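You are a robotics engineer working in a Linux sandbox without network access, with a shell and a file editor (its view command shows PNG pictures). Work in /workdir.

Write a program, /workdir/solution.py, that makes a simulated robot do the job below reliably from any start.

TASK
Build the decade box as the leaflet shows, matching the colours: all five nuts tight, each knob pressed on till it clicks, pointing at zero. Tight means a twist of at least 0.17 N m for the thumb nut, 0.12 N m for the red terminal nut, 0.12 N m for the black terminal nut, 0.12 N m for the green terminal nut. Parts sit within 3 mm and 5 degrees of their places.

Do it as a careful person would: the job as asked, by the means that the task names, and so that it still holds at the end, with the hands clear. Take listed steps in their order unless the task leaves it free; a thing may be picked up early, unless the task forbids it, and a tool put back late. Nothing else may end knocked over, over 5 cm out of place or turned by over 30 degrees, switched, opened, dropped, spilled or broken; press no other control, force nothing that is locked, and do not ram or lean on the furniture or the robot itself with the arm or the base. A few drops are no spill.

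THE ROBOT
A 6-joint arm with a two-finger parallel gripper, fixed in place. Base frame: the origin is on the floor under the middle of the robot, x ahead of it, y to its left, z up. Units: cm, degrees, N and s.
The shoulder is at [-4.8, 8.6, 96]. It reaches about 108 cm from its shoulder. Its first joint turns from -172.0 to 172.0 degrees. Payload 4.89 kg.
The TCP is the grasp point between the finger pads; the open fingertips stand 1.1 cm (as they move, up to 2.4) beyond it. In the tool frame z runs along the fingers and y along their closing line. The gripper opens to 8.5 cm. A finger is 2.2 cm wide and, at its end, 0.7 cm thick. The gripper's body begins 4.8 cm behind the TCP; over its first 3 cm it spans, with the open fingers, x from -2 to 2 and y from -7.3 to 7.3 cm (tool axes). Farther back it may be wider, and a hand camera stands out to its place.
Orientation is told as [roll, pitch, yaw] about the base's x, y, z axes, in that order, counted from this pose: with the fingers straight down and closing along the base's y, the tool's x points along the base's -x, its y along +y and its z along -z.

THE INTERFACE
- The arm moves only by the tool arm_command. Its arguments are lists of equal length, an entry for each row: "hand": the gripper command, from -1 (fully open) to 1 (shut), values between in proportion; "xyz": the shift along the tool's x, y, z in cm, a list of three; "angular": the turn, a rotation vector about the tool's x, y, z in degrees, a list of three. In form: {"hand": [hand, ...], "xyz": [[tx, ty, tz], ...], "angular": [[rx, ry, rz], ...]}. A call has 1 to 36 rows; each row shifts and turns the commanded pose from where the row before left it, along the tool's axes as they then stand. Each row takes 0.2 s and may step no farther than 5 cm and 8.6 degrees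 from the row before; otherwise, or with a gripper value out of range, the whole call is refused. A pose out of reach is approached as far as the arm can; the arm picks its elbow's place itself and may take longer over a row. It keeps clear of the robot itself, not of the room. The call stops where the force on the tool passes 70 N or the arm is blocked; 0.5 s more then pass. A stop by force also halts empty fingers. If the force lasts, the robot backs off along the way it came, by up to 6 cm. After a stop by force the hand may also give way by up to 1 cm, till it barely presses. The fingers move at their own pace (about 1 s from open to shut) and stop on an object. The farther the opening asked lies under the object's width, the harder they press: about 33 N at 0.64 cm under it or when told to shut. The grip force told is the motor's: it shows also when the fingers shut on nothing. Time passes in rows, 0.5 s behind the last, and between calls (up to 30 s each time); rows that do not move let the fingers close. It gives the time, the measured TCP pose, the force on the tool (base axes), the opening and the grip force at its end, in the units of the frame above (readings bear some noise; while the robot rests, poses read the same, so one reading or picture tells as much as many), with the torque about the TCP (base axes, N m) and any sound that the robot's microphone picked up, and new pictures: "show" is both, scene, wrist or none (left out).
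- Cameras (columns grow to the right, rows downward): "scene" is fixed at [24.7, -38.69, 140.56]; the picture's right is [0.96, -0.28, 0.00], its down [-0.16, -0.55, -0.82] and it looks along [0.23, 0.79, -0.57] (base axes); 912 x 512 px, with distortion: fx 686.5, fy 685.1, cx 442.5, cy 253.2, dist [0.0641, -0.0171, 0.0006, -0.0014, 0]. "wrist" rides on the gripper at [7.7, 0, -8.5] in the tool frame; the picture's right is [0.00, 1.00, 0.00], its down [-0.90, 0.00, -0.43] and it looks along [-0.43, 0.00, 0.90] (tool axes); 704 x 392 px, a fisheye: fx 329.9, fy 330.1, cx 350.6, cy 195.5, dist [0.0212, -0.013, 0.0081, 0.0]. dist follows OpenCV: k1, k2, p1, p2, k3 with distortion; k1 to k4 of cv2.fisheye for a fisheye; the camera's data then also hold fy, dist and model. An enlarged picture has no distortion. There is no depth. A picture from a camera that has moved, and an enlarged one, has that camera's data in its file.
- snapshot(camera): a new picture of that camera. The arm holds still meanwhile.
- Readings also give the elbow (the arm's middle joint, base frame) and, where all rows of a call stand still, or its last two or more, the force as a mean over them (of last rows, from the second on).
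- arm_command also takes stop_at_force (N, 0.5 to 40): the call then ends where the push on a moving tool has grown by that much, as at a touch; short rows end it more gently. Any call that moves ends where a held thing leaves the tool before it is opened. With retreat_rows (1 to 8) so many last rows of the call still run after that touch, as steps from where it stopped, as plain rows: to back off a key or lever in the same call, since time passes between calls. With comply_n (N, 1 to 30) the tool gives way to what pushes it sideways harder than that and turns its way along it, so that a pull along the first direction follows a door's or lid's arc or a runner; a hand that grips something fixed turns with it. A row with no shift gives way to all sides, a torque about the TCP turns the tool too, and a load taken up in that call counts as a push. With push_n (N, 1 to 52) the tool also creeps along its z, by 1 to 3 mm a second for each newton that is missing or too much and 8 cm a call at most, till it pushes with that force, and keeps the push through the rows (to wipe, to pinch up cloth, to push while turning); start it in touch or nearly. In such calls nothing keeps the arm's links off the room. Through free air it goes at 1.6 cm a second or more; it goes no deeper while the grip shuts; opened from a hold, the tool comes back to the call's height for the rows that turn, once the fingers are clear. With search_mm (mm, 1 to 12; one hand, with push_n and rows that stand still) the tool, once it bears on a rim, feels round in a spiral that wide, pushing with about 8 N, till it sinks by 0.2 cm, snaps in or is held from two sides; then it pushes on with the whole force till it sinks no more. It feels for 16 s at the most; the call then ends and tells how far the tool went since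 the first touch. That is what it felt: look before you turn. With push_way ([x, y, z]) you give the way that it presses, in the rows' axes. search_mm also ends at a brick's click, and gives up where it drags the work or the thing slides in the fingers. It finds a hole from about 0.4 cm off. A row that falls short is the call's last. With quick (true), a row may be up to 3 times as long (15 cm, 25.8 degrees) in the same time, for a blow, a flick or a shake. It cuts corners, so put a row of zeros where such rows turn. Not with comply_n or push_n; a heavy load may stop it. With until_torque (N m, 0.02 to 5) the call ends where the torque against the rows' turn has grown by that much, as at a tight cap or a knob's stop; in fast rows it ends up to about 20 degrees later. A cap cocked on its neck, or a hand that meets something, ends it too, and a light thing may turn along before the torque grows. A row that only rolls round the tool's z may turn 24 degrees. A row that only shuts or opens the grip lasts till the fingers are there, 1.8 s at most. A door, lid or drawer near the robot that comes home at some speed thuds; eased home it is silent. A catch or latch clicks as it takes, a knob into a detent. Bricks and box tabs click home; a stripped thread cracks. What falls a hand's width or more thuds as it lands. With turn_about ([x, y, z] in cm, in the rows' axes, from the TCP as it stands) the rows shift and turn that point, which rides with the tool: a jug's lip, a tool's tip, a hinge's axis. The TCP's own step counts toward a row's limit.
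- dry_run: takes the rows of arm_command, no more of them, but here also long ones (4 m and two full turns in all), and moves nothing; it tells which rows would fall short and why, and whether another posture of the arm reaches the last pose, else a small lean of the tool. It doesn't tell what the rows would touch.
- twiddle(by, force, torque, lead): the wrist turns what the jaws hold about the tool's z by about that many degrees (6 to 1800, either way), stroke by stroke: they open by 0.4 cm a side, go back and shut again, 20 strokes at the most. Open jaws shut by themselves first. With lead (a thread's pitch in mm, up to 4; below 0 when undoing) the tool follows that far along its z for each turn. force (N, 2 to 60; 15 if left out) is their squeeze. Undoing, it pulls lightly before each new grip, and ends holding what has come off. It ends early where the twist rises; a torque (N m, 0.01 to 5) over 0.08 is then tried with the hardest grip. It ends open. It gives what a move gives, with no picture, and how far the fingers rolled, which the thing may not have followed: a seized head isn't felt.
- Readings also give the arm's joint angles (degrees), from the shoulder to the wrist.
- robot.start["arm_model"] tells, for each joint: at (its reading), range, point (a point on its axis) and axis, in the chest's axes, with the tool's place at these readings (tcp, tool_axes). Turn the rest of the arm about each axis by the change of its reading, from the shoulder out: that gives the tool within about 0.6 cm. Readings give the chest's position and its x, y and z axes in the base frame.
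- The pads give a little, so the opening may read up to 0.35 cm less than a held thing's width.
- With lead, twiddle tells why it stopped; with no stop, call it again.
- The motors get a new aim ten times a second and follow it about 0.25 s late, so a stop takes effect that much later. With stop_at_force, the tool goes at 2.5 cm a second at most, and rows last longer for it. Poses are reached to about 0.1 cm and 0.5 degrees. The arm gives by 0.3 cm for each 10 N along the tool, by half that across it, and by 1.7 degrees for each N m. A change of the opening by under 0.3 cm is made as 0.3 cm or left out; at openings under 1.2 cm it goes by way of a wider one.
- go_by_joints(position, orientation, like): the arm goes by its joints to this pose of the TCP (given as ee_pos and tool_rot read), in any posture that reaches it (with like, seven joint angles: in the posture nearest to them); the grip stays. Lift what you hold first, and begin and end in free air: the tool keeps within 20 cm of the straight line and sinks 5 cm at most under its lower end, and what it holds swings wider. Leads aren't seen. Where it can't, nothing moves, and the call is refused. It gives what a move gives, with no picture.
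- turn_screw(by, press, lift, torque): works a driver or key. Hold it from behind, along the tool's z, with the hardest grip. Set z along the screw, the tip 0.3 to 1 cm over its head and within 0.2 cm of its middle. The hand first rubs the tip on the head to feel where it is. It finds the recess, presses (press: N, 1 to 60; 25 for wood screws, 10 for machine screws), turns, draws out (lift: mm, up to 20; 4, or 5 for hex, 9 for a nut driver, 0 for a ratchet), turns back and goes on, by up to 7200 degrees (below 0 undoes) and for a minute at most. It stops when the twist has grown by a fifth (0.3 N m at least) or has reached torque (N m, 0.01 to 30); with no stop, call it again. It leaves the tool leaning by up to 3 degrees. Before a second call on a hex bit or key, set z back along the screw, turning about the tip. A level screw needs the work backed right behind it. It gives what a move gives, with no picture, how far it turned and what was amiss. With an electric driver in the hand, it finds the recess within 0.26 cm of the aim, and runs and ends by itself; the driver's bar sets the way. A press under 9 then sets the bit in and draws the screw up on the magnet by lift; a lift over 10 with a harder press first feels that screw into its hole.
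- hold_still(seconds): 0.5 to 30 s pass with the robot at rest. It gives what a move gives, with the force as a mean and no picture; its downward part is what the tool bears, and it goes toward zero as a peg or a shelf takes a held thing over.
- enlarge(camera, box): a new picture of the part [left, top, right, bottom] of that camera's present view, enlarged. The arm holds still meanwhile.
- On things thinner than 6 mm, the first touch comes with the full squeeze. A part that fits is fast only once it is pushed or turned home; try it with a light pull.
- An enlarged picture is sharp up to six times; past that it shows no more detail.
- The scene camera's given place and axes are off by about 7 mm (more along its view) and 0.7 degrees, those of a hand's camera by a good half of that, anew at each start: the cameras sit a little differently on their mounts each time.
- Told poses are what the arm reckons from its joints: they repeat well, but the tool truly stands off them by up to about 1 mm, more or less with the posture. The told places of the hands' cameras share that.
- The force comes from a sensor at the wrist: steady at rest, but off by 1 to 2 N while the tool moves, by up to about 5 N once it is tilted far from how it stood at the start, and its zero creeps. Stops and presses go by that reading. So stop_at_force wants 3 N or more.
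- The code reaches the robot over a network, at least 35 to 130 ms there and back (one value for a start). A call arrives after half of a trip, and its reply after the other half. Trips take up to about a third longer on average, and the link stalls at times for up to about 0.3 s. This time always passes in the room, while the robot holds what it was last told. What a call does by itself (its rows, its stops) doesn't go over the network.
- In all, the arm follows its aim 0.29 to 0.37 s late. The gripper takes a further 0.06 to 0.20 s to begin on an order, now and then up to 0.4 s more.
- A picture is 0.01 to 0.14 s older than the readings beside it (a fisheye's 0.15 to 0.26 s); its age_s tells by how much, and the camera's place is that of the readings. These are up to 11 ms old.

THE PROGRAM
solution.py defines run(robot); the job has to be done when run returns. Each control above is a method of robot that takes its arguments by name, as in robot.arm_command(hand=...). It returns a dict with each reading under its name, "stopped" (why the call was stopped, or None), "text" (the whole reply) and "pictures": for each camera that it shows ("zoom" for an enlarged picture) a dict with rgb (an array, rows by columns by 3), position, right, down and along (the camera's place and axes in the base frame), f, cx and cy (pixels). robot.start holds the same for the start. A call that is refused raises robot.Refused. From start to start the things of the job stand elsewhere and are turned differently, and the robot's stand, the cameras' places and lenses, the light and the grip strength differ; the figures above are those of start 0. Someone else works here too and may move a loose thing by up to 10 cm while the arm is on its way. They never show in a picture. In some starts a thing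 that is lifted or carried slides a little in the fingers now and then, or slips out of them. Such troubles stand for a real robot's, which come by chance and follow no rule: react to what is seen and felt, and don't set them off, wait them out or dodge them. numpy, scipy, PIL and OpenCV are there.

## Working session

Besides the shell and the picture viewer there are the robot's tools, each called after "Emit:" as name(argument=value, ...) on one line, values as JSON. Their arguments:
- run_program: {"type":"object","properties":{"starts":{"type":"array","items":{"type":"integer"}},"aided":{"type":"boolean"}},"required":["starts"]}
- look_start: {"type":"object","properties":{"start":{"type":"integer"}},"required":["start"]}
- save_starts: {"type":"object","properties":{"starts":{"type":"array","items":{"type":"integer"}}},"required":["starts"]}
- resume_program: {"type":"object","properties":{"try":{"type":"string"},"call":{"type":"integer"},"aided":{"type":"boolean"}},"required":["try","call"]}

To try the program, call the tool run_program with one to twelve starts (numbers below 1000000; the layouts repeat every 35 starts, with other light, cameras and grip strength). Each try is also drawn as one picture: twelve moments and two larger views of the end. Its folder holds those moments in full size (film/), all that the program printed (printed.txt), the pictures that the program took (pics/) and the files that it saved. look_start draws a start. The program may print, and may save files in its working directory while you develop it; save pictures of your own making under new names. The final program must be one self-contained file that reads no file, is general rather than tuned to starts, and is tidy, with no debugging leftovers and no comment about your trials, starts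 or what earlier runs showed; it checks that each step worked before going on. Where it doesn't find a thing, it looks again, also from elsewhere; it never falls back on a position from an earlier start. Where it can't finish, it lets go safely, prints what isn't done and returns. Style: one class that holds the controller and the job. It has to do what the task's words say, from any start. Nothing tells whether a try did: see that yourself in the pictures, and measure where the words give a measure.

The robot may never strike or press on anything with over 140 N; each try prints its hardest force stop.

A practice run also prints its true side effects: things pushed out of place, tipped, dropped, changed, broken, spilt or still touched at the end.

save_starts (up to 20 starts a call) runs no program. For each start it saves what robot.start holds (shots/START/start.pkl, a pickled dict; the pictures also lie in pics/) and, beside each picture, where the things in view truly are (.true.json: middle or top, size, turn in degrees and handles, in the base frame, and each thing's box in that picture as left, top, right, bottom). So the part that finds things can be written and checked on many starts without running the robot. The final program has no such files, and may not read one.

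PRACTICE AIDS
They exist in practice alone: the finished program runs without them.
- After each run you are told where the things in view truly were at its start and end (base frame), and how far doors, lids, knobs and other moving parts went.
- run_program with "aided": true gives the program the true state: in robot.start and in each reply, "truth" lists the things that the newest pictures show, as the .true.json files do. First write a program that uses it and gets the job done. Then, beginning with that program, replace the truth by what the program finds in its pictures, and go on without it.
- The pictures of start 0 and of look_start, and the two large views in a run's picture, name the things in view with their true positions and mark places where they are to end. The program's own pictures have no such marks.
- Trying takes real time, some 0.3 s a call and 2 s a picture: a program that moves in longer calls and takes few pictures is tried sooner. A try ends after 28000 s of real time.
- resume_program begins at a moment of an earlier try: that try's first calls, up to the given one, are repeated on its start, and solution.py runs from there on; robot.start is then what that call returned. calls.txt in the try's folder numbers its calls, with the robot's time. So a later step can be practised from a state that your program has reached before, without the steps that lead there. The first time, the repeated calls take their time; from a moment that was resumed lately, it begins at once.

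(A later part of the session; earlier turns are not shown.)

View /workdir/runs/029_start1431/film.png

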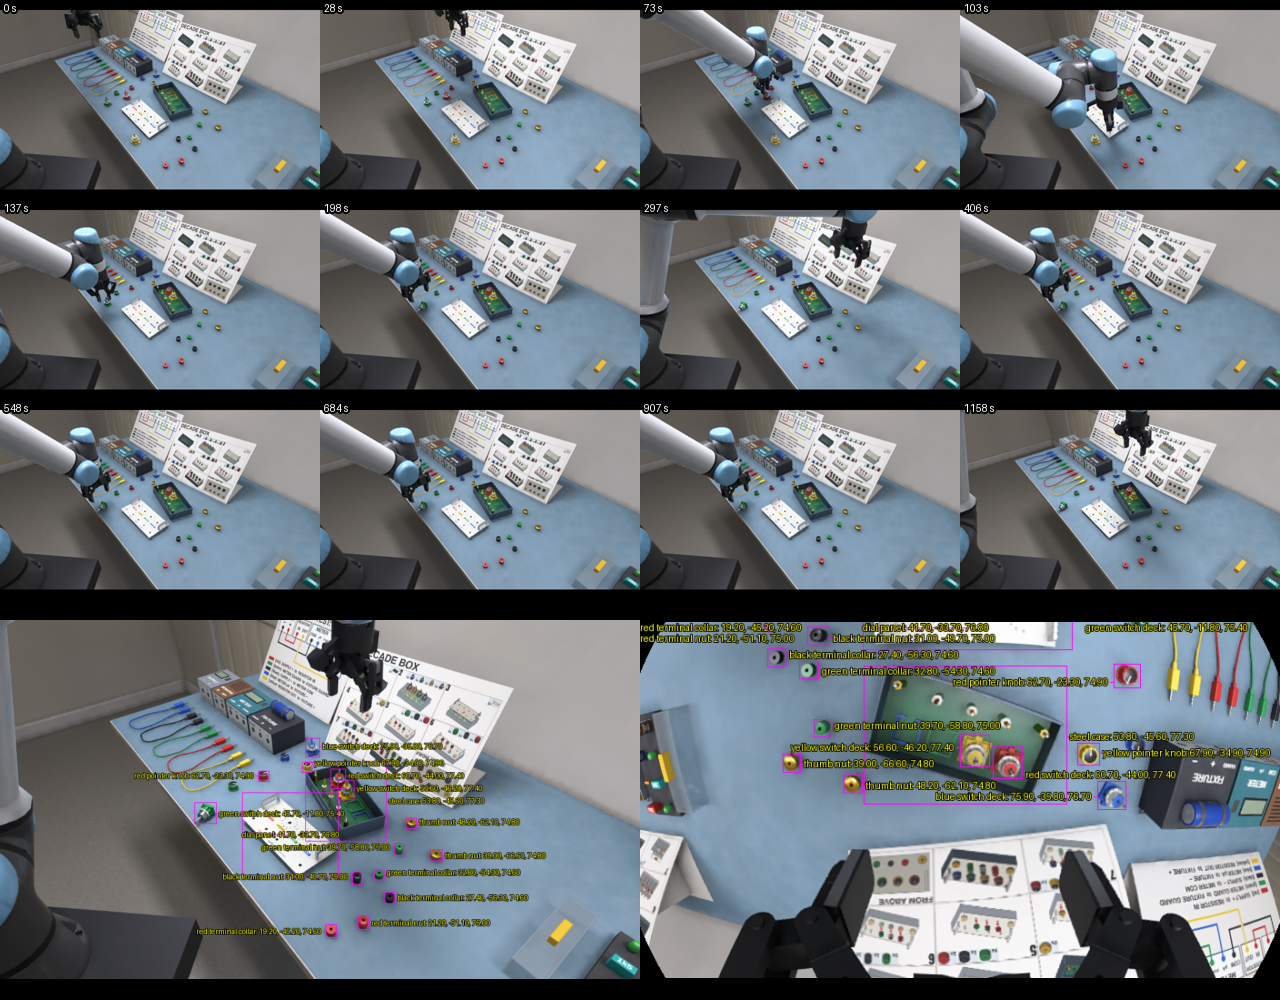

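```bash
cd /workdir; wc -l src/*; grep -n "def " src/e_builder.py
```

```text
   89 src/a_geometry.py
  314 src/b_models.py
  192 src/c_pictures.py
  223 src/d_finding.py
  809 src/e_builder.py
 1627 total
18:    def __init__(self, robot):
36:    def note(self, reply):
41:    def posture(self, tool):
51:    def reaches(self, tool, spare=0.0):
55:    def turning(self, tool):
59:    def drawn_in(self, tool):
65:    def path(self, start, goal, step=4.5, pivot=(0, 0, 0)):
85:    def send(self, rows, hands=None, **options):
115:    def move(self, goal, step=4.5, still=0, **options):
119:    def grip(self, opening):
123:    def trim(self, share):
128:    def settle(self, goal):
138:    def body(self):
143:    def raised(self, tool, height=CARRY_HEIGHT):
151:    def travel(self, goal, **options):
166:    def place_of(self, part, height):
169:    def scene(self, but=None):
181:    def room(self, points, but=None, most=3.0):
191:    def crowding(self, tool, opening, but):
205:    def floor(self):
216:    def view_of(self, picture):
223:    def look_from(self, place, yaw):
230:    def zoom(self, points):
238:    def zoom_on(self, shape, frame, margin):
242:    def first_looks(self):
252:    def panel_in(self, view):
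256:    def find_panel(self):
269:    def calibrate(self, views):
284:    def survey(self, wide=False):
299:    def find_case_and_panel(self, views):
318:    def panel_hides_case(self):
323:    def measure_case(self):
338:    def fit_plate(self, shape, guess, rise, others):
347:    def measure_play(self, lid, others):
358:    def measure_loose(self, part, any_turn=False):
373:    def inspect(self, part):
391:    def measure_load(self):
413:    def seen_at_place(self, part, *heights):
425:    def grasps_on(self, part, frame):
437:    def seating(self, part, held):
448:    def plan_grasp(self, part):
467:    def pick(self, part):
487:    def close_on(self, part, tool, width):
508:    def release(self):
514:    def way_to_set_down(self):
519:        def cost(frame):
532:    def next_grasps(self, rest):
539:    def free_place(self):
544:        def cost_of(tool, width, spare):
547:        def cost_later(place):
571:    def put_down(self):
584:    def fetch(self, part):
594:    def lower_onto(self, part):
598:        def tool_at(height, nudge=(0, 0)):
616:    def run_down(self, part):
641:    def tighten(self, part):
650:    def press(self, part):
666:    def install(self, part):
692:    def clear_hand(self):
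698:    def take_stock(self, part, wide):
720:    def drag(self, part):
722:        def freedom(way):
746:    def make_room(self, part):
748:        def distance(other):
766:    def succeeds(self, tries, step, *arguments):
776:    def get_bearings(self, failures):
780:    def see_to(self, failures, part):
788:    def withdraw(self, failures):
798:    def build(self):
808:def run(robot):
```

```bash
cd /workdir; sed -n 1,520p src/e_builder.py
```

```text
# ---------------------------------------------------------------- the robot and the job

BENCH_GUESS = 74.0          # only for the first look; the bench's height is then measured
MOST_STRETCH = 81.3         # from the shoulder to the wrist
MOST_ROLL, STROKE = 169.0, 162.0    # of the last joint, either way: to get somewhere, and to spin a nut
CLEARANCE = 0.9             # how much wider than a part the fingers open to take it
CARRY_HEIGHT = 8.2          # of the lowest point of the hand or its load, over the bench
MOST_LEAN = 50.5            # of the hand; any more, and the wrist comes down to the bench
LINK_RADIUS = 6.4           # the room that the forearm and the wrist need round their middle lines
BARRED = 100                # the cost of a pose that mustn't be taken
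DETOUR = 1.0                # the cost of standing a part elsewhere for a better grip
NUDGES = [(0, 0), (0.12, 0), (-0.12, 0), (0, 0.12), (0, -0.12)]


class DecadeBoxBuilder:
    """The controller, what it knows of the bench, and the job."""

    def __init__(self, robot):
        self.robot = robot
        self.note(robot.start)
        self.aim, self.hand = self.tool.copy(), 8.5
        self.shoulder = np.add(robot.start["chest position"], robot.start["arm_model"]["point"][0])
        self.lens = make_view(robot.start["pictures"]["wrist"], np.eye(4))
        self.camera, self.mount = inverse(self.tool) @ self.lens.told, np.eye(4)
        self.mats = []                          # the bench mat's colour in the whole pictures so far
        self.parts = list_parts()
        self.panel = next(part for part in self.parts if part.kind == "panel")
        self.bench, self.case, self.rest, self.site = BENCH_GUESS, None, None, None
        self.ground = self.distances = self.bare = None
        self.load = self.held = None            # the part in the fingers, and its pose in the tool frame
        self.taken_from = None                  # its pose before that
        self.play = np.eye(4)                   # the case's pose as seen from the panel that lies on it

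    # ------------------------------------------------------------ moving

    def note(self, reply):
        self.reply, self.opening = reply, reply["gripper_width"]
        turn = Rotation.from_euler("xyz", reply["tool_rot"], degrees=True).as_rotvec(degrees=True)
        self.tool = pose(reply["ee_pos"], turn=turn) @ FINGERS_DOWN

    def posture(self, tool):
        """For a pose of the tool: the arm's stretch, its first and last joints, the line of its last links."""
        wrist = tool[:3, 3] - 24.2 * tool[:3, 2] - self.shoulder
        pan = bearing_of(wrist) - np.degrees(np.arcsin(min(1, 13.4 / length(wrist[:2]))))
        link = np.cross(heading(pan + 90), tool[:3, 2])
        link /= length(link)
        forearm = wrist + 10 * link - 13.4 * heading(pan + 90)
        return SimpleNamespace(stretch=length(forearm), pan=pan, roll=-bearing_of(link @ tool[:3, :3]),
                               links=self.shoulder + [wrist, wrist + 11.5 * link, forearm, 0.7 * forearm])

    def reaches(self, tool, spare=0.0):
        posture = self.posture(tool)
        return posture.stretch < MOST_STRETCH - spare and abs(posture.roll) < MOST_ROLL

    def turning(self, tool):
        """A small cost for the roll of the wrist that it takes to get there."""
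        return abs(self.posture(tool).roll - self.posture(self.aim).roll) / 2000

    def drawn_in(self, tool):
        """The pose, drawn towards the robot as far as it takes to reach it."""
        while self.posture(tool).stretch > MOST_STRETCH and length((tool[:3, 3] - self.shoulder)[:2]) > 30:
            tool = shifted(tool, -0.1 * heading(bearing_of(tool[:3, 3] - self.shoulder)))
        return tool

    def path(self, start, goal, step=4.5, pivot=(0, 0, 0)):
        """Rows that take the tool's point `pivot` along a line, rolling the way that the last joint allows."""
        a, b = start @ pose(pivot), goal @ pose(pivot)
        swing = np.cross(a[:3, 2], b[:3, 2])
        swing *= np.degrees(np.arctan2(length(swing), a[:3, 2] @ b[:3, 2])) / max(length(swing), 1e-9)
        before, after = self.posture(start), self.posture(goal)
        twist = after.roll - before.roll - wrap(after.pan - before.pan)
        twist += wrap(yaw_of(inverse(pose(turn=swing) @ a) @ b) - twist)
        count = 1 + int(max(length(b[:3, 3] - a[:3, 3]) / step, length(swing) / 5, any(pivot) * abs(twist) / 6))
        spin = twist - np.clip(twist, -6.5 * count, 6.5 * count)
        shares = [(i / count, float(i > count // 2)) for i in range(1, count + 1)]
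        spins = int(np.ceil(abs(spin) / 22))
        shares[count // 2:count // 2] = [(count // 2 / count, i / spins) for i in range(1, spins + 1)]
        rows = []
        for along, spun in shares:
            row = pose(turn=swing * along) @ a @ pose(yaw=(twist - spin) * along + spin * spun)
            row[:3, 3] = a[:3, 3] + along * (b[:3, 3] - a[:3, 3])
            rows.append(row @ inverse(pose(pivot)))
        return rows

    def send(self, rows, hands=None, **options):
        """Runs the rows, which are poses of the tool. Tells whether a touch or a twist ended them early."""
        hands = [float(1 - opening / 4.25) for opening in hands or [self.hand] * len(rows)]
        for first in range(0, len(rows), 36):
            batch, last = rows[first:first + 36], first + 36 >= len(rows)
            steps = [inverse(a) @ b for a, b in zip([self.aim, *batch], batch)]
            self.note(self.robot.arm_command(
                hand=hands[first:first + 36], xyz=[step[:3, 3].round(5).tolist() for step in steps],
                angular=[turn_of(step).round(5).tolist() for step in steps],
                **{name: value for name, value in options.items() if last or name != "show"}))
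            stopped, short = self.reply["stopped"] or "", "out of reach" in self.reply["text"]
            if "on the row's line" in stopped and length(batch[-1][:3, 3] - self.aim[:3, 3]) > 0.01:
                way = batch[-1][:3, 3] - self.aim[:3, 3]
                self.aim = shifted(batch[-1], way * ((self.tool - batch[-1])[:3, 3] @ way) / (way @ way))
            else:
                self.aim = self.tool.copy() if stopped or short else batch[-1]
            if self.load and (self.opening < self.load.width / 3 or "left the tool" in stopped):
                lost, self.load = self.load, None
                lost.last_seen = self.tool[:3, 3]
                raise RuntimeError(f"the {lost.name} slipped out of the fingers")
            if stopped and "asked" not in stopped:
                raise RuntimeError(f"the arm was {stopped}")
            if "stop_at_force" in options and "leant on" in self.reply["text"]:
                raise RuntimeError("the arm touched something")
            if short and length((self.tool - batch[-1])[:3, 3]) > 1:
                raise RuntimeError("the arm couldn't get there")
            if stopped:
                return True
        return False

    def move(self, goal, step=4.5, still=0, **options):
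        """Goes straight to the goal, `step` cm a row, and then stands still for so many rows."""
        return self.send(self.path(self.aim, goal, step) + [goal] * still, **options)

    def grip(self, opening):
        self.hand = min(opening, 8.5)
        self.send([self.aim])

    def trim(self, share):
        """Takes part of the miss between the aim and the measured pose as the aim's own error."""
        miss = inverse(self.aim) @ self.tool
        self.aim = self.aim @ pose(share * miss[:3, 3], turn=share * turn_of(miss))

    def settle(self, goal):
        """Brings the held part to rest as near to its place at this tool pose as the joints allow."""
        for _ in range(4):
            above = shifted(goal, 0.3 * UP)
            self.send(self.path(self.aim, above, 1.5) + [above] + self.path(above, goal, 0.11))
            miss = inverse(goal @ self.held) @ self.tool @ self.held
            if length(miss[:2, 3]) < 0.04 and abs(miss[2, 3]) < 0.1 and length(turn_of(miss)) < 0.4:
                return
            self.trim(0.6)

    def body(self):
        """Points that fill the hand and its load, in the tool frame."""
        load = [apply(self.held, fill(self.load.shape))] if self.load else []
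        return np.concatenate([hand_points(max(self.opening, self.hand)), *load])

    def raised(self, tool, height=CARRY_HEIGHT):
        """The pose, lifted until the hand and its load are at least this high over the bench."""
        body = self.body()
        tool = self.drawn_in(shifted(tool, max(0, self.bench + height - apply(tool, body)[:, 2].min()) * UP))
        while self.room(apply(tool, body), self.load).min() < 0.5 and tool[2, 3] < self.bench + 20:
            tool = self.drawn_in(shifted(tool, UP))
        return tool

    def travel(self, goal, **options):
        """Goes up, across at the lowest height that is clear of everything, and down to the goal."""
        pivot = tuple(self.held[:3, 3]) if self.load is self.panel else (0, 0, 0)
        body = self.body()
        for height in (CARRY_HEIGHT, 10.5, 13, 16):
            start, end = self.raised(self.aim, height), self.raised(goal, height)
            across = self.path(start, end, 3 if self.load else 4.5, pivot)
            points = np.concatenate([apply(row, body) for row in self.path(start, end, 1.5, pivot)])
            if self.room(points[points[:, 2] < self.bench + 15], self.load).min(initial=9) > 0.7:
                break
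        self.send(self.path(self.aim, start, 2) + [start] + across + self.path(end, goal, 2) + [goal], **options)
        self.trim(0.3)

    # ------------------------------------------------------------ what stands where

    def place_of(self, part, height):
        return self.case @ pose([*part.seat, height])

    def scene(self, but=None):
        """The things that have a model, as (shape, pose)."""
        things = [(case_shape(), self.case)] if self.case is not None else []
        if self.panel.placed:
            things = [([block("steel", (11, 5.6), 0, RIM), *pin_shape()], self.case), (rest_shape(), self.rest)]
        for part in self.parts:
            if part is not but and part.placed:
                things.append((part.shape, self.place_of(part, part.home)))
            elif part is not but and part.pose is not None:
                things.append((part.shape, part.pose))
        return things

    def room(self, points, but=None, most=3.0):
        """How far each point is from the nearest thing, the bench apart."""
        gap = gaps(self.scene(but), points, most)
        if self.distances is not None:
            step = length(self.ground[1, 0] - self.ground[0, 0])
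            cells = apply(inverse(self.site), points) / step + [*(np.array(self.bare.shape) - 1) / 2, 0]
            mapped = ndimage.map_coordinates(self.distances, np.moveaxis(cells, -1, 0), order=1, mode="nearest")
            gap = np.minimum(gap, np.where(cells[..., 2] < self.distances.shape[2], mapped, np.inf))
        return gap

    def crowding(self, tool, opening, but):
        """What it costs to put the hand there: nothing with room to spare, 1 or more where it would touch.

        The arm's links feel nothing, so a pose where they would touch is barred.
        """
        hand, joints = apply(tool, hand_points(opening)), self.posture(tool).links
        links = np.linspace(joints[:-1], joints[1:], 14).reshape(-1, 3)
        spare = np.minimum(self.room(links, but, LINK_RADIUS + 2), links[:, 2] - self.bench).min() - LINK_RADIUS
        lowest = self.bench + np.where(length(hand - tool[:3, 3]) > 6, 1.5, 0.1)
        if spare < 0 or (hand[:, 2] < lowest).any():
            return BARRED
        squeeze = np.maximum(1.2 - self.room(hand, but), 0)
        return squeeze.max() ** 3 + 3 * (squeeze ** 2).mean() + max(0, 1 - spare / 2) ** 2

    def floor(self):
        """The points of the ground, lifted where the case or the panel covers them."""
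        floor = self.ground.copy()
        plates = [(self.case, PANEL_TOP)] if self.panel.placed else [(self.case, BOARD_TOP), (self.panel.pose, 0.2)]
        for frame, face in plates:
            covered = (abs(apply(inverse(frame), self.ground)[..., :2]) < (10.8, 5.4)).all(axis=-1)
            floor[covered, 2] = frame[2, 3] + face
        return floor

    # ------------------------------------------------------------ looking

    def view_of(self, picture):
        usual = np.median(self.mats, axis=0) if self.mats else None
        view = make_view(picture, self.mount, [(finger_shape(self.opening), self.tool)], usual)
        if view.fisheye is not None:
            self.mats.append(view.mat)
        return view

    def look_from(self, place, yaw):
        """A whole wrist picture from high over this place."""
        tool = self.drawn_in(pose([*place[:2], self.bench + 30], yaw) @ FINGERS_DOWN)
        self.hand = 8.5
        self.travel(tool, show="wrist")
        return self.view_of(self.reply["pictures"]["wrist"])

    def zoom(self, points):
        """An enlarged wrist picture that holds these points."""
        self.lens.frame = self.tool @ self.camera @ self.mount
        pixels, size = project(self.lens, points), np.array(self.lens.looks.shape[::-1])
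        low, high = np.clip(pixels.min(axis=0), 0, size - 30), np.clip(pixels.max(axis=0), 30, size)
        reply = self.robot.enlarge(camera="wrist", box=[int(value) for value in (*low, *high)])
        return self.view_of(reply["pictures"]["zoom"])

    def zoom_on(self, shape, frame, margin):
        points = fill(shape)
        return self.zoom(apply(frame, points[:, None] + margin * np.r_[np.eye(3), -np.eye(3)]).reshape(-1, 3))

    def first_looks(self):
        """The scene camera's picture, then wrist pictures from far and near, round where that camera points."""
        scene = self.robot.start["pictures"]["scene"]
        yield make_view(scene, np.eye(4))
        eye, along = np.array(scene["position"]), np.array(scene["along"])
        spot = eye + along * (self.bench - eye[2]) / along[2]
        for way in bearing_of(spot - self.shoulder) + np.array([0, 25, -25, 50, -50]):
            for radius in (56, 38):
                yield self.look_from(self.shoulder + radius * heading(way), way)

    def panel_in(self, view):
        level = np.array([*self.tool[:2, 3], self.bench + PANEL_REST])
        return find_plate([view], self.panel.shape, level, 0.2, "light")

    def find_panel(self):
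        """Looks till the panel is seen, and is seen there again from one side or the other. Gives those views."""
        for guess in map(self.panel_in, self.first_looks()):
            if guess is None:
                continue
            middle, way = guess[:3, 3], bearing_of(guess[:3, 3] - self.shoulder)
            views = [self.look_from(middle - 5 * heading(way) + side * heading(way + 90), way) for side in (22, -22)]
            for seen in map(self.panel_in, views):
                if seen is not None and close(guess, seen, 6, 10):
                    self.panel.pose = seen
                    return views
        raise RuntimeError("the dial panel wasn't found")

    def calibrate(self, views):
        """Measures the camera's mount and the bench's height on the panel, from these views and closer ones."""
        middle, way = self.panel.pose[:3, 3], bearing_of(self.panel.pose[:3, 3] - self.shoulder)
        for swing, tilt, distance in ((0, 0, 38), (-100, -15, 27), (0, 20, 23), (100, -15, 27)):
            tool = pose(yaw=way + swing, turn=(0, tilt, 0)) @ FINGERS_DOWN
            camera = tool @ self.camera @ pose(turn=(14, 0, 0))
            self.travel(self.drawn_in(shifted(tool, middle - distance * camera[:3, 2] - camera[:3, 3])))
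            views.append(self.zoom_on(self.panel.shape[:1], self.panel.pose, 1.5))
        self.mount, self.panel.pose = sit_of_camera(views, self.panel.pose)
        self.bench, self.rest = self.panel.pose[2, 3] - PANEL_REST, self.panel.pose
        outward = yaw_of(self.panel.pose) + 90
        outward += 180 * (abs(wrap(outward - way)) > 90)
        self.site = pose([*self.panel.pose[:2, 3], self.bench], outward) @ pose([12, 0, 0])
        self.ground = apply(self.site, grid(42, 58, 0.5))

    def survey(self, wide=False):
        """Looks over the bench from six places: finds the case, the panel and the loose parts, maps the rest."""
        stations = [(-17, 24), (4, 24), (4, 0), (4, -24), (-17, -24), (-17, 0)]
        if wide:
            stations = [(-24, 36), (-6, 40), (8, 14), (8, -14), (-6, -40), (-24, -36), (-24, -12), (-24, 12)]
        views = [self.look_from(apply(self.site, [x, y, 0]), yaw_of(self.site)) for x, y in stations]
        self.find_case_and_panel(views)
        loose = [part for part in self.parts if not part.placed and part is not self.panel]
        for part in loose:
            part.last_seen, part.pose = part.last_seen if part.pose is None else part.pose[:3, 3], None
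        find_parts(views, self.floor(), loose, self.scene())
        inside = ([block("steel", (11, 5.6), 0, RIM)], self.case)
        under = [] if self.panel.placed else [([block("white", (11, 5.6), -PANEL_REST, 0)], self.panel.pose)]
        self.distances, self.bare = map_obstacles(views, self.ground, [inside, *under, *self.scene()])

    def find_case_and_panel(self, views):
        """Sets the poses of the case and, while it is loose, of the panel."""
        panel, level = self.panel, self.site[:3, 3]
        if panel.placed:
            case = find_plate(views, panel.shape, level + RIM * UP, 0.2, "light")
        else:
            case = find_plate(views, case_shape(), level, BOARD_TOP, "green")
            found = find_plate(views, panel.shape, level + PANEL_REST * UP, 0.2, "light",
                               panel.rests if panel.upset else panel.rests[:1])
            if found is None:
                panel.upset = True
                raise RuntimeError("the panel wasn't found")
            on_its_rest = tilt_of(found) < 2 and abs(found[2, 3] - self.bench - PANEL_REST) < 0.5
            panel.pose = pose([*found[:2, 3], self.bench + PANEL_REST], yaw_of(found)) if on_its_rest else found
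        if case is not None:
            self.case = pose([*case[:2, 3], self.bench], yaw_of(case))
        elif not self.panel_hides_case():
            raise RuntimeError("the case wasn't found")

    def panel_hides_case(self):
        if self.case is None or self.panel.pose is None:
            return False
        return (abs(apply(inverse(self.case), self.panel.pose[:3, 3])[:2]) < (20, 10)).all()

    def measure_case(self):
        """Measures the case afresh from where the hand is: by its inside, or by the panel and the posts."""
        others = [(self.load.shape, self.tool @ self.held)] if self.load else []
        placed = [part for part in self.parts if part.placed and part is not self.panel]
        if self.panel.placed:
            others += [(part.shape, self.place_of(part, part.home)) for part in placed if part.kind != "deck"]
            lid = self.fit_plate(self.panel.shape, self.case @ inverse(self.play) @ pose(RIM * UP), 0, others)
            self.measure_play(lid, others)
            self.case = lid @ pose(-RIM * UP) @ self.play
        else:
            decks = [solid for deck in placed for solid in shape_at(deck.shape, [*deck.seat, deck.home])]
            shadow = [block("hand", (11.3, 5.9), 0, 0.3)]
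            found = self.fit_plate(case_shape() + decks, self.case, 0.2, [*others, (shadow, self.case)])
            self.case = pose([*found[:2, 3], self.bench], yaw_of(found))

    def fit_plate(self, shape, guess, rise, others):
        """The pose of the case or its panel in a new picture; its height may be off by `rise`."""
        view = self.zoom_on([block("steel", (10, 5), RIM * self.panel.placed, RIM)], self.case, 0.5)
        result = max((fit([view], shape, guess, (1, 1, rise, 0, 0, 3), others, (*coarse, 0.12, 0.06, 0.04), 0.2)
                      for coarse in ((0.6, 0.3), ())), key=lambda result: result.support)
        if result.share < 0.35:
            raise RuntimeError("the case isn't where it was")
        return result.pose

    def measure_play(self, lid, others):
        """Measures how the bare posts stand in the panel's holes."""
        box = lid @ pose(-RIM * UP)
        posts = [disc("brass", 0.24, 5.8, POST_TOP - 0.1, part.seat) for part in self.parts
                 if part.kind == "terminal nut" and not part.placed]
        if posts:
            found = fit([self.zoom_on(posts, box, 1)], posts, box, (0.2, 0.2, 0, 0, 0, 0),
                        [(self.panel.shape, lid), *others], (0.15, 0.08, 0.04), 0.05)
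            if found.share > 0.5 and length((found.pose - box)[:3, 3]) < 0.2:
                self.play = inverse(box) @ found.pose

    def measure_loose(self, part, any_turn=False):
        """Measures a loose part from close by, with the hand over it."""
        others, guess = self.scene(part), part.pose
        view = self.zoom_on(part.shape, guess, 1.2)
        if part is not self.panel:
            guess = match([view], part.shape, turned(np.eye(4), guess[:3, 3], 30, True) if any_turn else [guess],
                          others, 0.8, 0.1)[1]
        if any_turn:
            guess = best_turn([view], part, guess, others)
        result = fit([view], part.shape, guess, (1, 1, 0, 0, 0, 8 * part.keyed), others,
                     (0.4, 0.2, 0.1, 0.05, 0.04), 0.2 if part is self.panel else 0.1)
        if result.share < 0.5:
            raise RuntimeError(f"the {part.name} isn't where it was")
        part.pose = result.pose

    def inspect(self, part):
        """Finds how a part that may have fallen lies, from close by and from three sides."""
        place, others, views = footing(part.shape, part.pose), self.scene(part), []
        self.hand = 8.5
        for swing in (-100, 0, 100):
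            self.travel(self.raised(pose(place, bearing_of(place - self.shoulder) + swing) @ FINGERS_DOWN))
            views.append(self.zoom_on([disc("bench", bounds(part.shape)[1], 0, 2)], pose(place), 1.5))
        result = find_rest(views, part, place, others, self.bench)
        if result.share < 0.38:
            part.not_at.append(place)
            raise RuntimeError(f"the {part.name} isn't where it seemed to be")
        height = footing(part.shape, result.pose)[2] - self.bench
        part.pose, part.not_at = shifted(result.pose, -height * (height < 0.3) * UP), []
        if tilt_of(part.pose) < 6:
            part.pose, part.upset = pose(footing(part.shape, part.pose), yaw_of(part.pose)), height > 0.3
        if tilt_of(part.pose) < 35:
            part.pose = best_turn(views, part, part.pose, others)

    def measure_load(self):
        """Measures how the part lies in the fingers now; it may have slid down or swung in them."""
        part, guess, others = self.load, self.tool @ self.held, self.scene(self.load)
        view = self.zoom_on(part.shape, guess, 0.8)
        spacing, large = 0.2 if part is self.panel else 0.07, part.kind in ("deck", "panel")
        twist = 8 * (part.keyed and part.kind != "deck")
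        best = fit([view], part.shape, guess, (0.3, 0.3, 0.3 * large, 3 * large, 3 * large, twist),
                   others, (0.15, 0.08, 0.04), spacing)
        needed = best.share + (0.03 if large else 0.12)
        slides = [(0, 0)] + [(depth, swing) for depth in (0, 0.6) for swing in (-10, 10) if best.share < 0.65]
        for depth, swing in slides:
            guess = self.tool @ pose([0, 0, 1.5 + depth], turn=(0, swing, 0)) @ pose([0, 0, -1.5]) @ self.held
            slid = fit([view], part.shape, guess, (1, 1, 1, 10, 10, 8 * part.keyed),
                       others, (0.6, 0.6, 0.3, 0.15, 0.08, 0.04), spacing)
            if slid.share > needed:
                best, needed = slid, slid.share
        if best.share < 0.5:
            raise RuntimeError(f"the {part.name} has shifted in the fingers")
        if part.kind == "knob" and abs(yaw_of(inverse(best.pose) @ best_turn([view], part, best.pose, others))) > 10:
            raise RuntimeError(f"the {part.name} points another way than it seemed to")
        self.held = inverse(self.tool) @ best.pose

    def seen_at_place(self, part, *heights):
        """The part's pose if it is seen at its place in the case at one of these heights, or else None."""
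        self.measure_case()
        view = self.zoom_on(part.shape, self.place_of(part, np.mean(heights)), 1.0)
        for place in (self.place_of(part, height) for height in heights):
            result = fit([view], part.shape, place, (0.3, 0.3, 0.3, 0, 0, 8 * part.keyed), self.scene(part))
            if result.share > 0.4 and close(place, result.pose, 0.3, 5):
                return result.pose
        return None

    # ------------------------------------------------------------ picking up and putting down

    def grasps_on(self, part, frame):
        """The grips that the hand can lean to when the part has this pose."""
        if part is self.panel:
            grips = handle_grips(part)
        else:
            grips = side_grips(part, True) if tilt_of(frame) < 35 else side_grips(part, False) + rough_grips(part)
        for grip in grips:
            grip.tool = frame @ grip.tool
            grip.cost = grip.detours * DETOUR + tilt_of(grip.tool @ FINGERS_DOWN) / 200
        return sorted((grip for grip in grips if tilt_of(grip.tool @ FINGERS_DOWN) < MOST_LEAN),
                      key=lambda grip: grip.cost)

    def seating(self, part, held):
        """The cheapest way to hold the part at its place in the case: (cost, the part's pose there)."""
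        place = self.place_of(part, part.stops)
        options = [(np.inf, place)]
        for spin in [0] if part.keyed else range(0, 360, 30):
            tool = place @ pose(yaw=spin) @ inverse(held)
            if self.reaches(tool):
                cost = self.crowding(tool, part.width + 0.7, part) + self.turning(tool)
                options.append((cost, place @ pose(yaw=spin)))
        return min(options, key=lambda option: option[0])

    def plan_grasp(self, part):
        """The best grip. One at a slant, or one that won't do for seating the part, costs a detour."""
        best, least = None, BARRED
        for grasp in self.grasps_on(part, part.pose):
            if grasp.cost < least and self.reaches(grasp.tool, 0.3):
                cost = grasp.cost + self.turning(grasp.tool)
                cost += 1.5 * sum(close(failed, grasp.tool, 2, 25) for failed in part.blocked)
                if cost < least:
                    cost += self.crowding(grasp.tool, grasp.width + CLEARANCE, part)
                if cost < least and part.keyed and not grasp.detours:
                    seating = self.seating(part, inverse(grasp.tool) @ part.pose)[0]
                    cost += seating if part is self.panel else min(seating, DETOUR)
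                if cost < least:
                    best, least = grasp, cost
        if best is None:
            part.blocked.append(part.pose)
            raise RuntimeError(f"the {part.name} is out of reach")
        return best

    def pick(self, part):
        """Looks at the part from close by, chooses a grip and takes it."""
        if part.pose is None:
            part.not_at.clear()
            raise RuntimeError(f"the {part.name} wasn't found")
        inspected = part.upset and part is not self.panel
        if inspected:
            self.inspect(part)
        elif part.kind in ("deck", "knob"):
            self.hand = part.width + CLEARANCE
            self.travel(self.raised(self.plan_grasp(part).tool @ pose([-6, 0, 0])))
            self.measure_loose(part, any_turn=True)
        grasp, planned = self.plan_grasp(part), part.pose
        self.hand = grasp.width + CLEARANCE
        self.travel(self.raised(grasp.tool @ pose([0, 0, -2])))
        if not inspected:
            self.measure_loose(part)
        moved = part.pose @ inverse(planned) if part is self.panel else pose((part.pose - planned)[:3, 3])
        self.close_on(part, moved @ grasp.tool, grasp.width)

    def close_on(self, part, tool, width):
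        """Brings the open fingers round the part, from above and at last along their length, and grips."""
        before = tool @ pose([0, 0, -2.5 if part is self.panel else -2])
        above = self.raised(before)
        part.blocked.append(tool)
        if not self.send(self.path(self.aim, above) + self.path(above, before, 0.5), stop_at_force=6):
            self.trim(0.8)
            if self.move(tool, 0.3, stop_at_force=6):
                self.move(self.tool @ pose([0, 0, -0.1]))
        if length((self.tool - tool)[:3, 3]) > 0.55:
            self.move(self.tool @ pose([0, 0, -1]), 0.5)
            raise RuntimeError(f"the hand met something on its way to the {part.name}")
        self.grip(0)
        if not -0.25 < self.opening - width < 0.35:
            raise RuntimeError(f"the fingers didn't close on the {part.name}")
        part.blocked.pop()
        self.load, self.held = part, inverse(self.tool) @ part.pose
        if part is not self.panel:
            self.held[1, 3] = (inverse(tool) @ part.pose)[1, 3]     # the fingers have centred it
        self.taken_from, part.pose = part.pose, None

    def release(self):
        """Opens the fingers a little and lifts them clear."""
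        width, self.load = self.opening, None
        self.grip(width + 0.7)
        self.move(self.raised(self.aim), 1.5, still=2)

    def way_to_set_down(self):
        """How the held part is best put down: on its foot if the hand can lean so far, else on its side.

        Where the hand leans far, the part is left a little tipped, and drops the rest of the way.
        """
        def cost(frame):
            tool = frame @ inverse(self.held)
```

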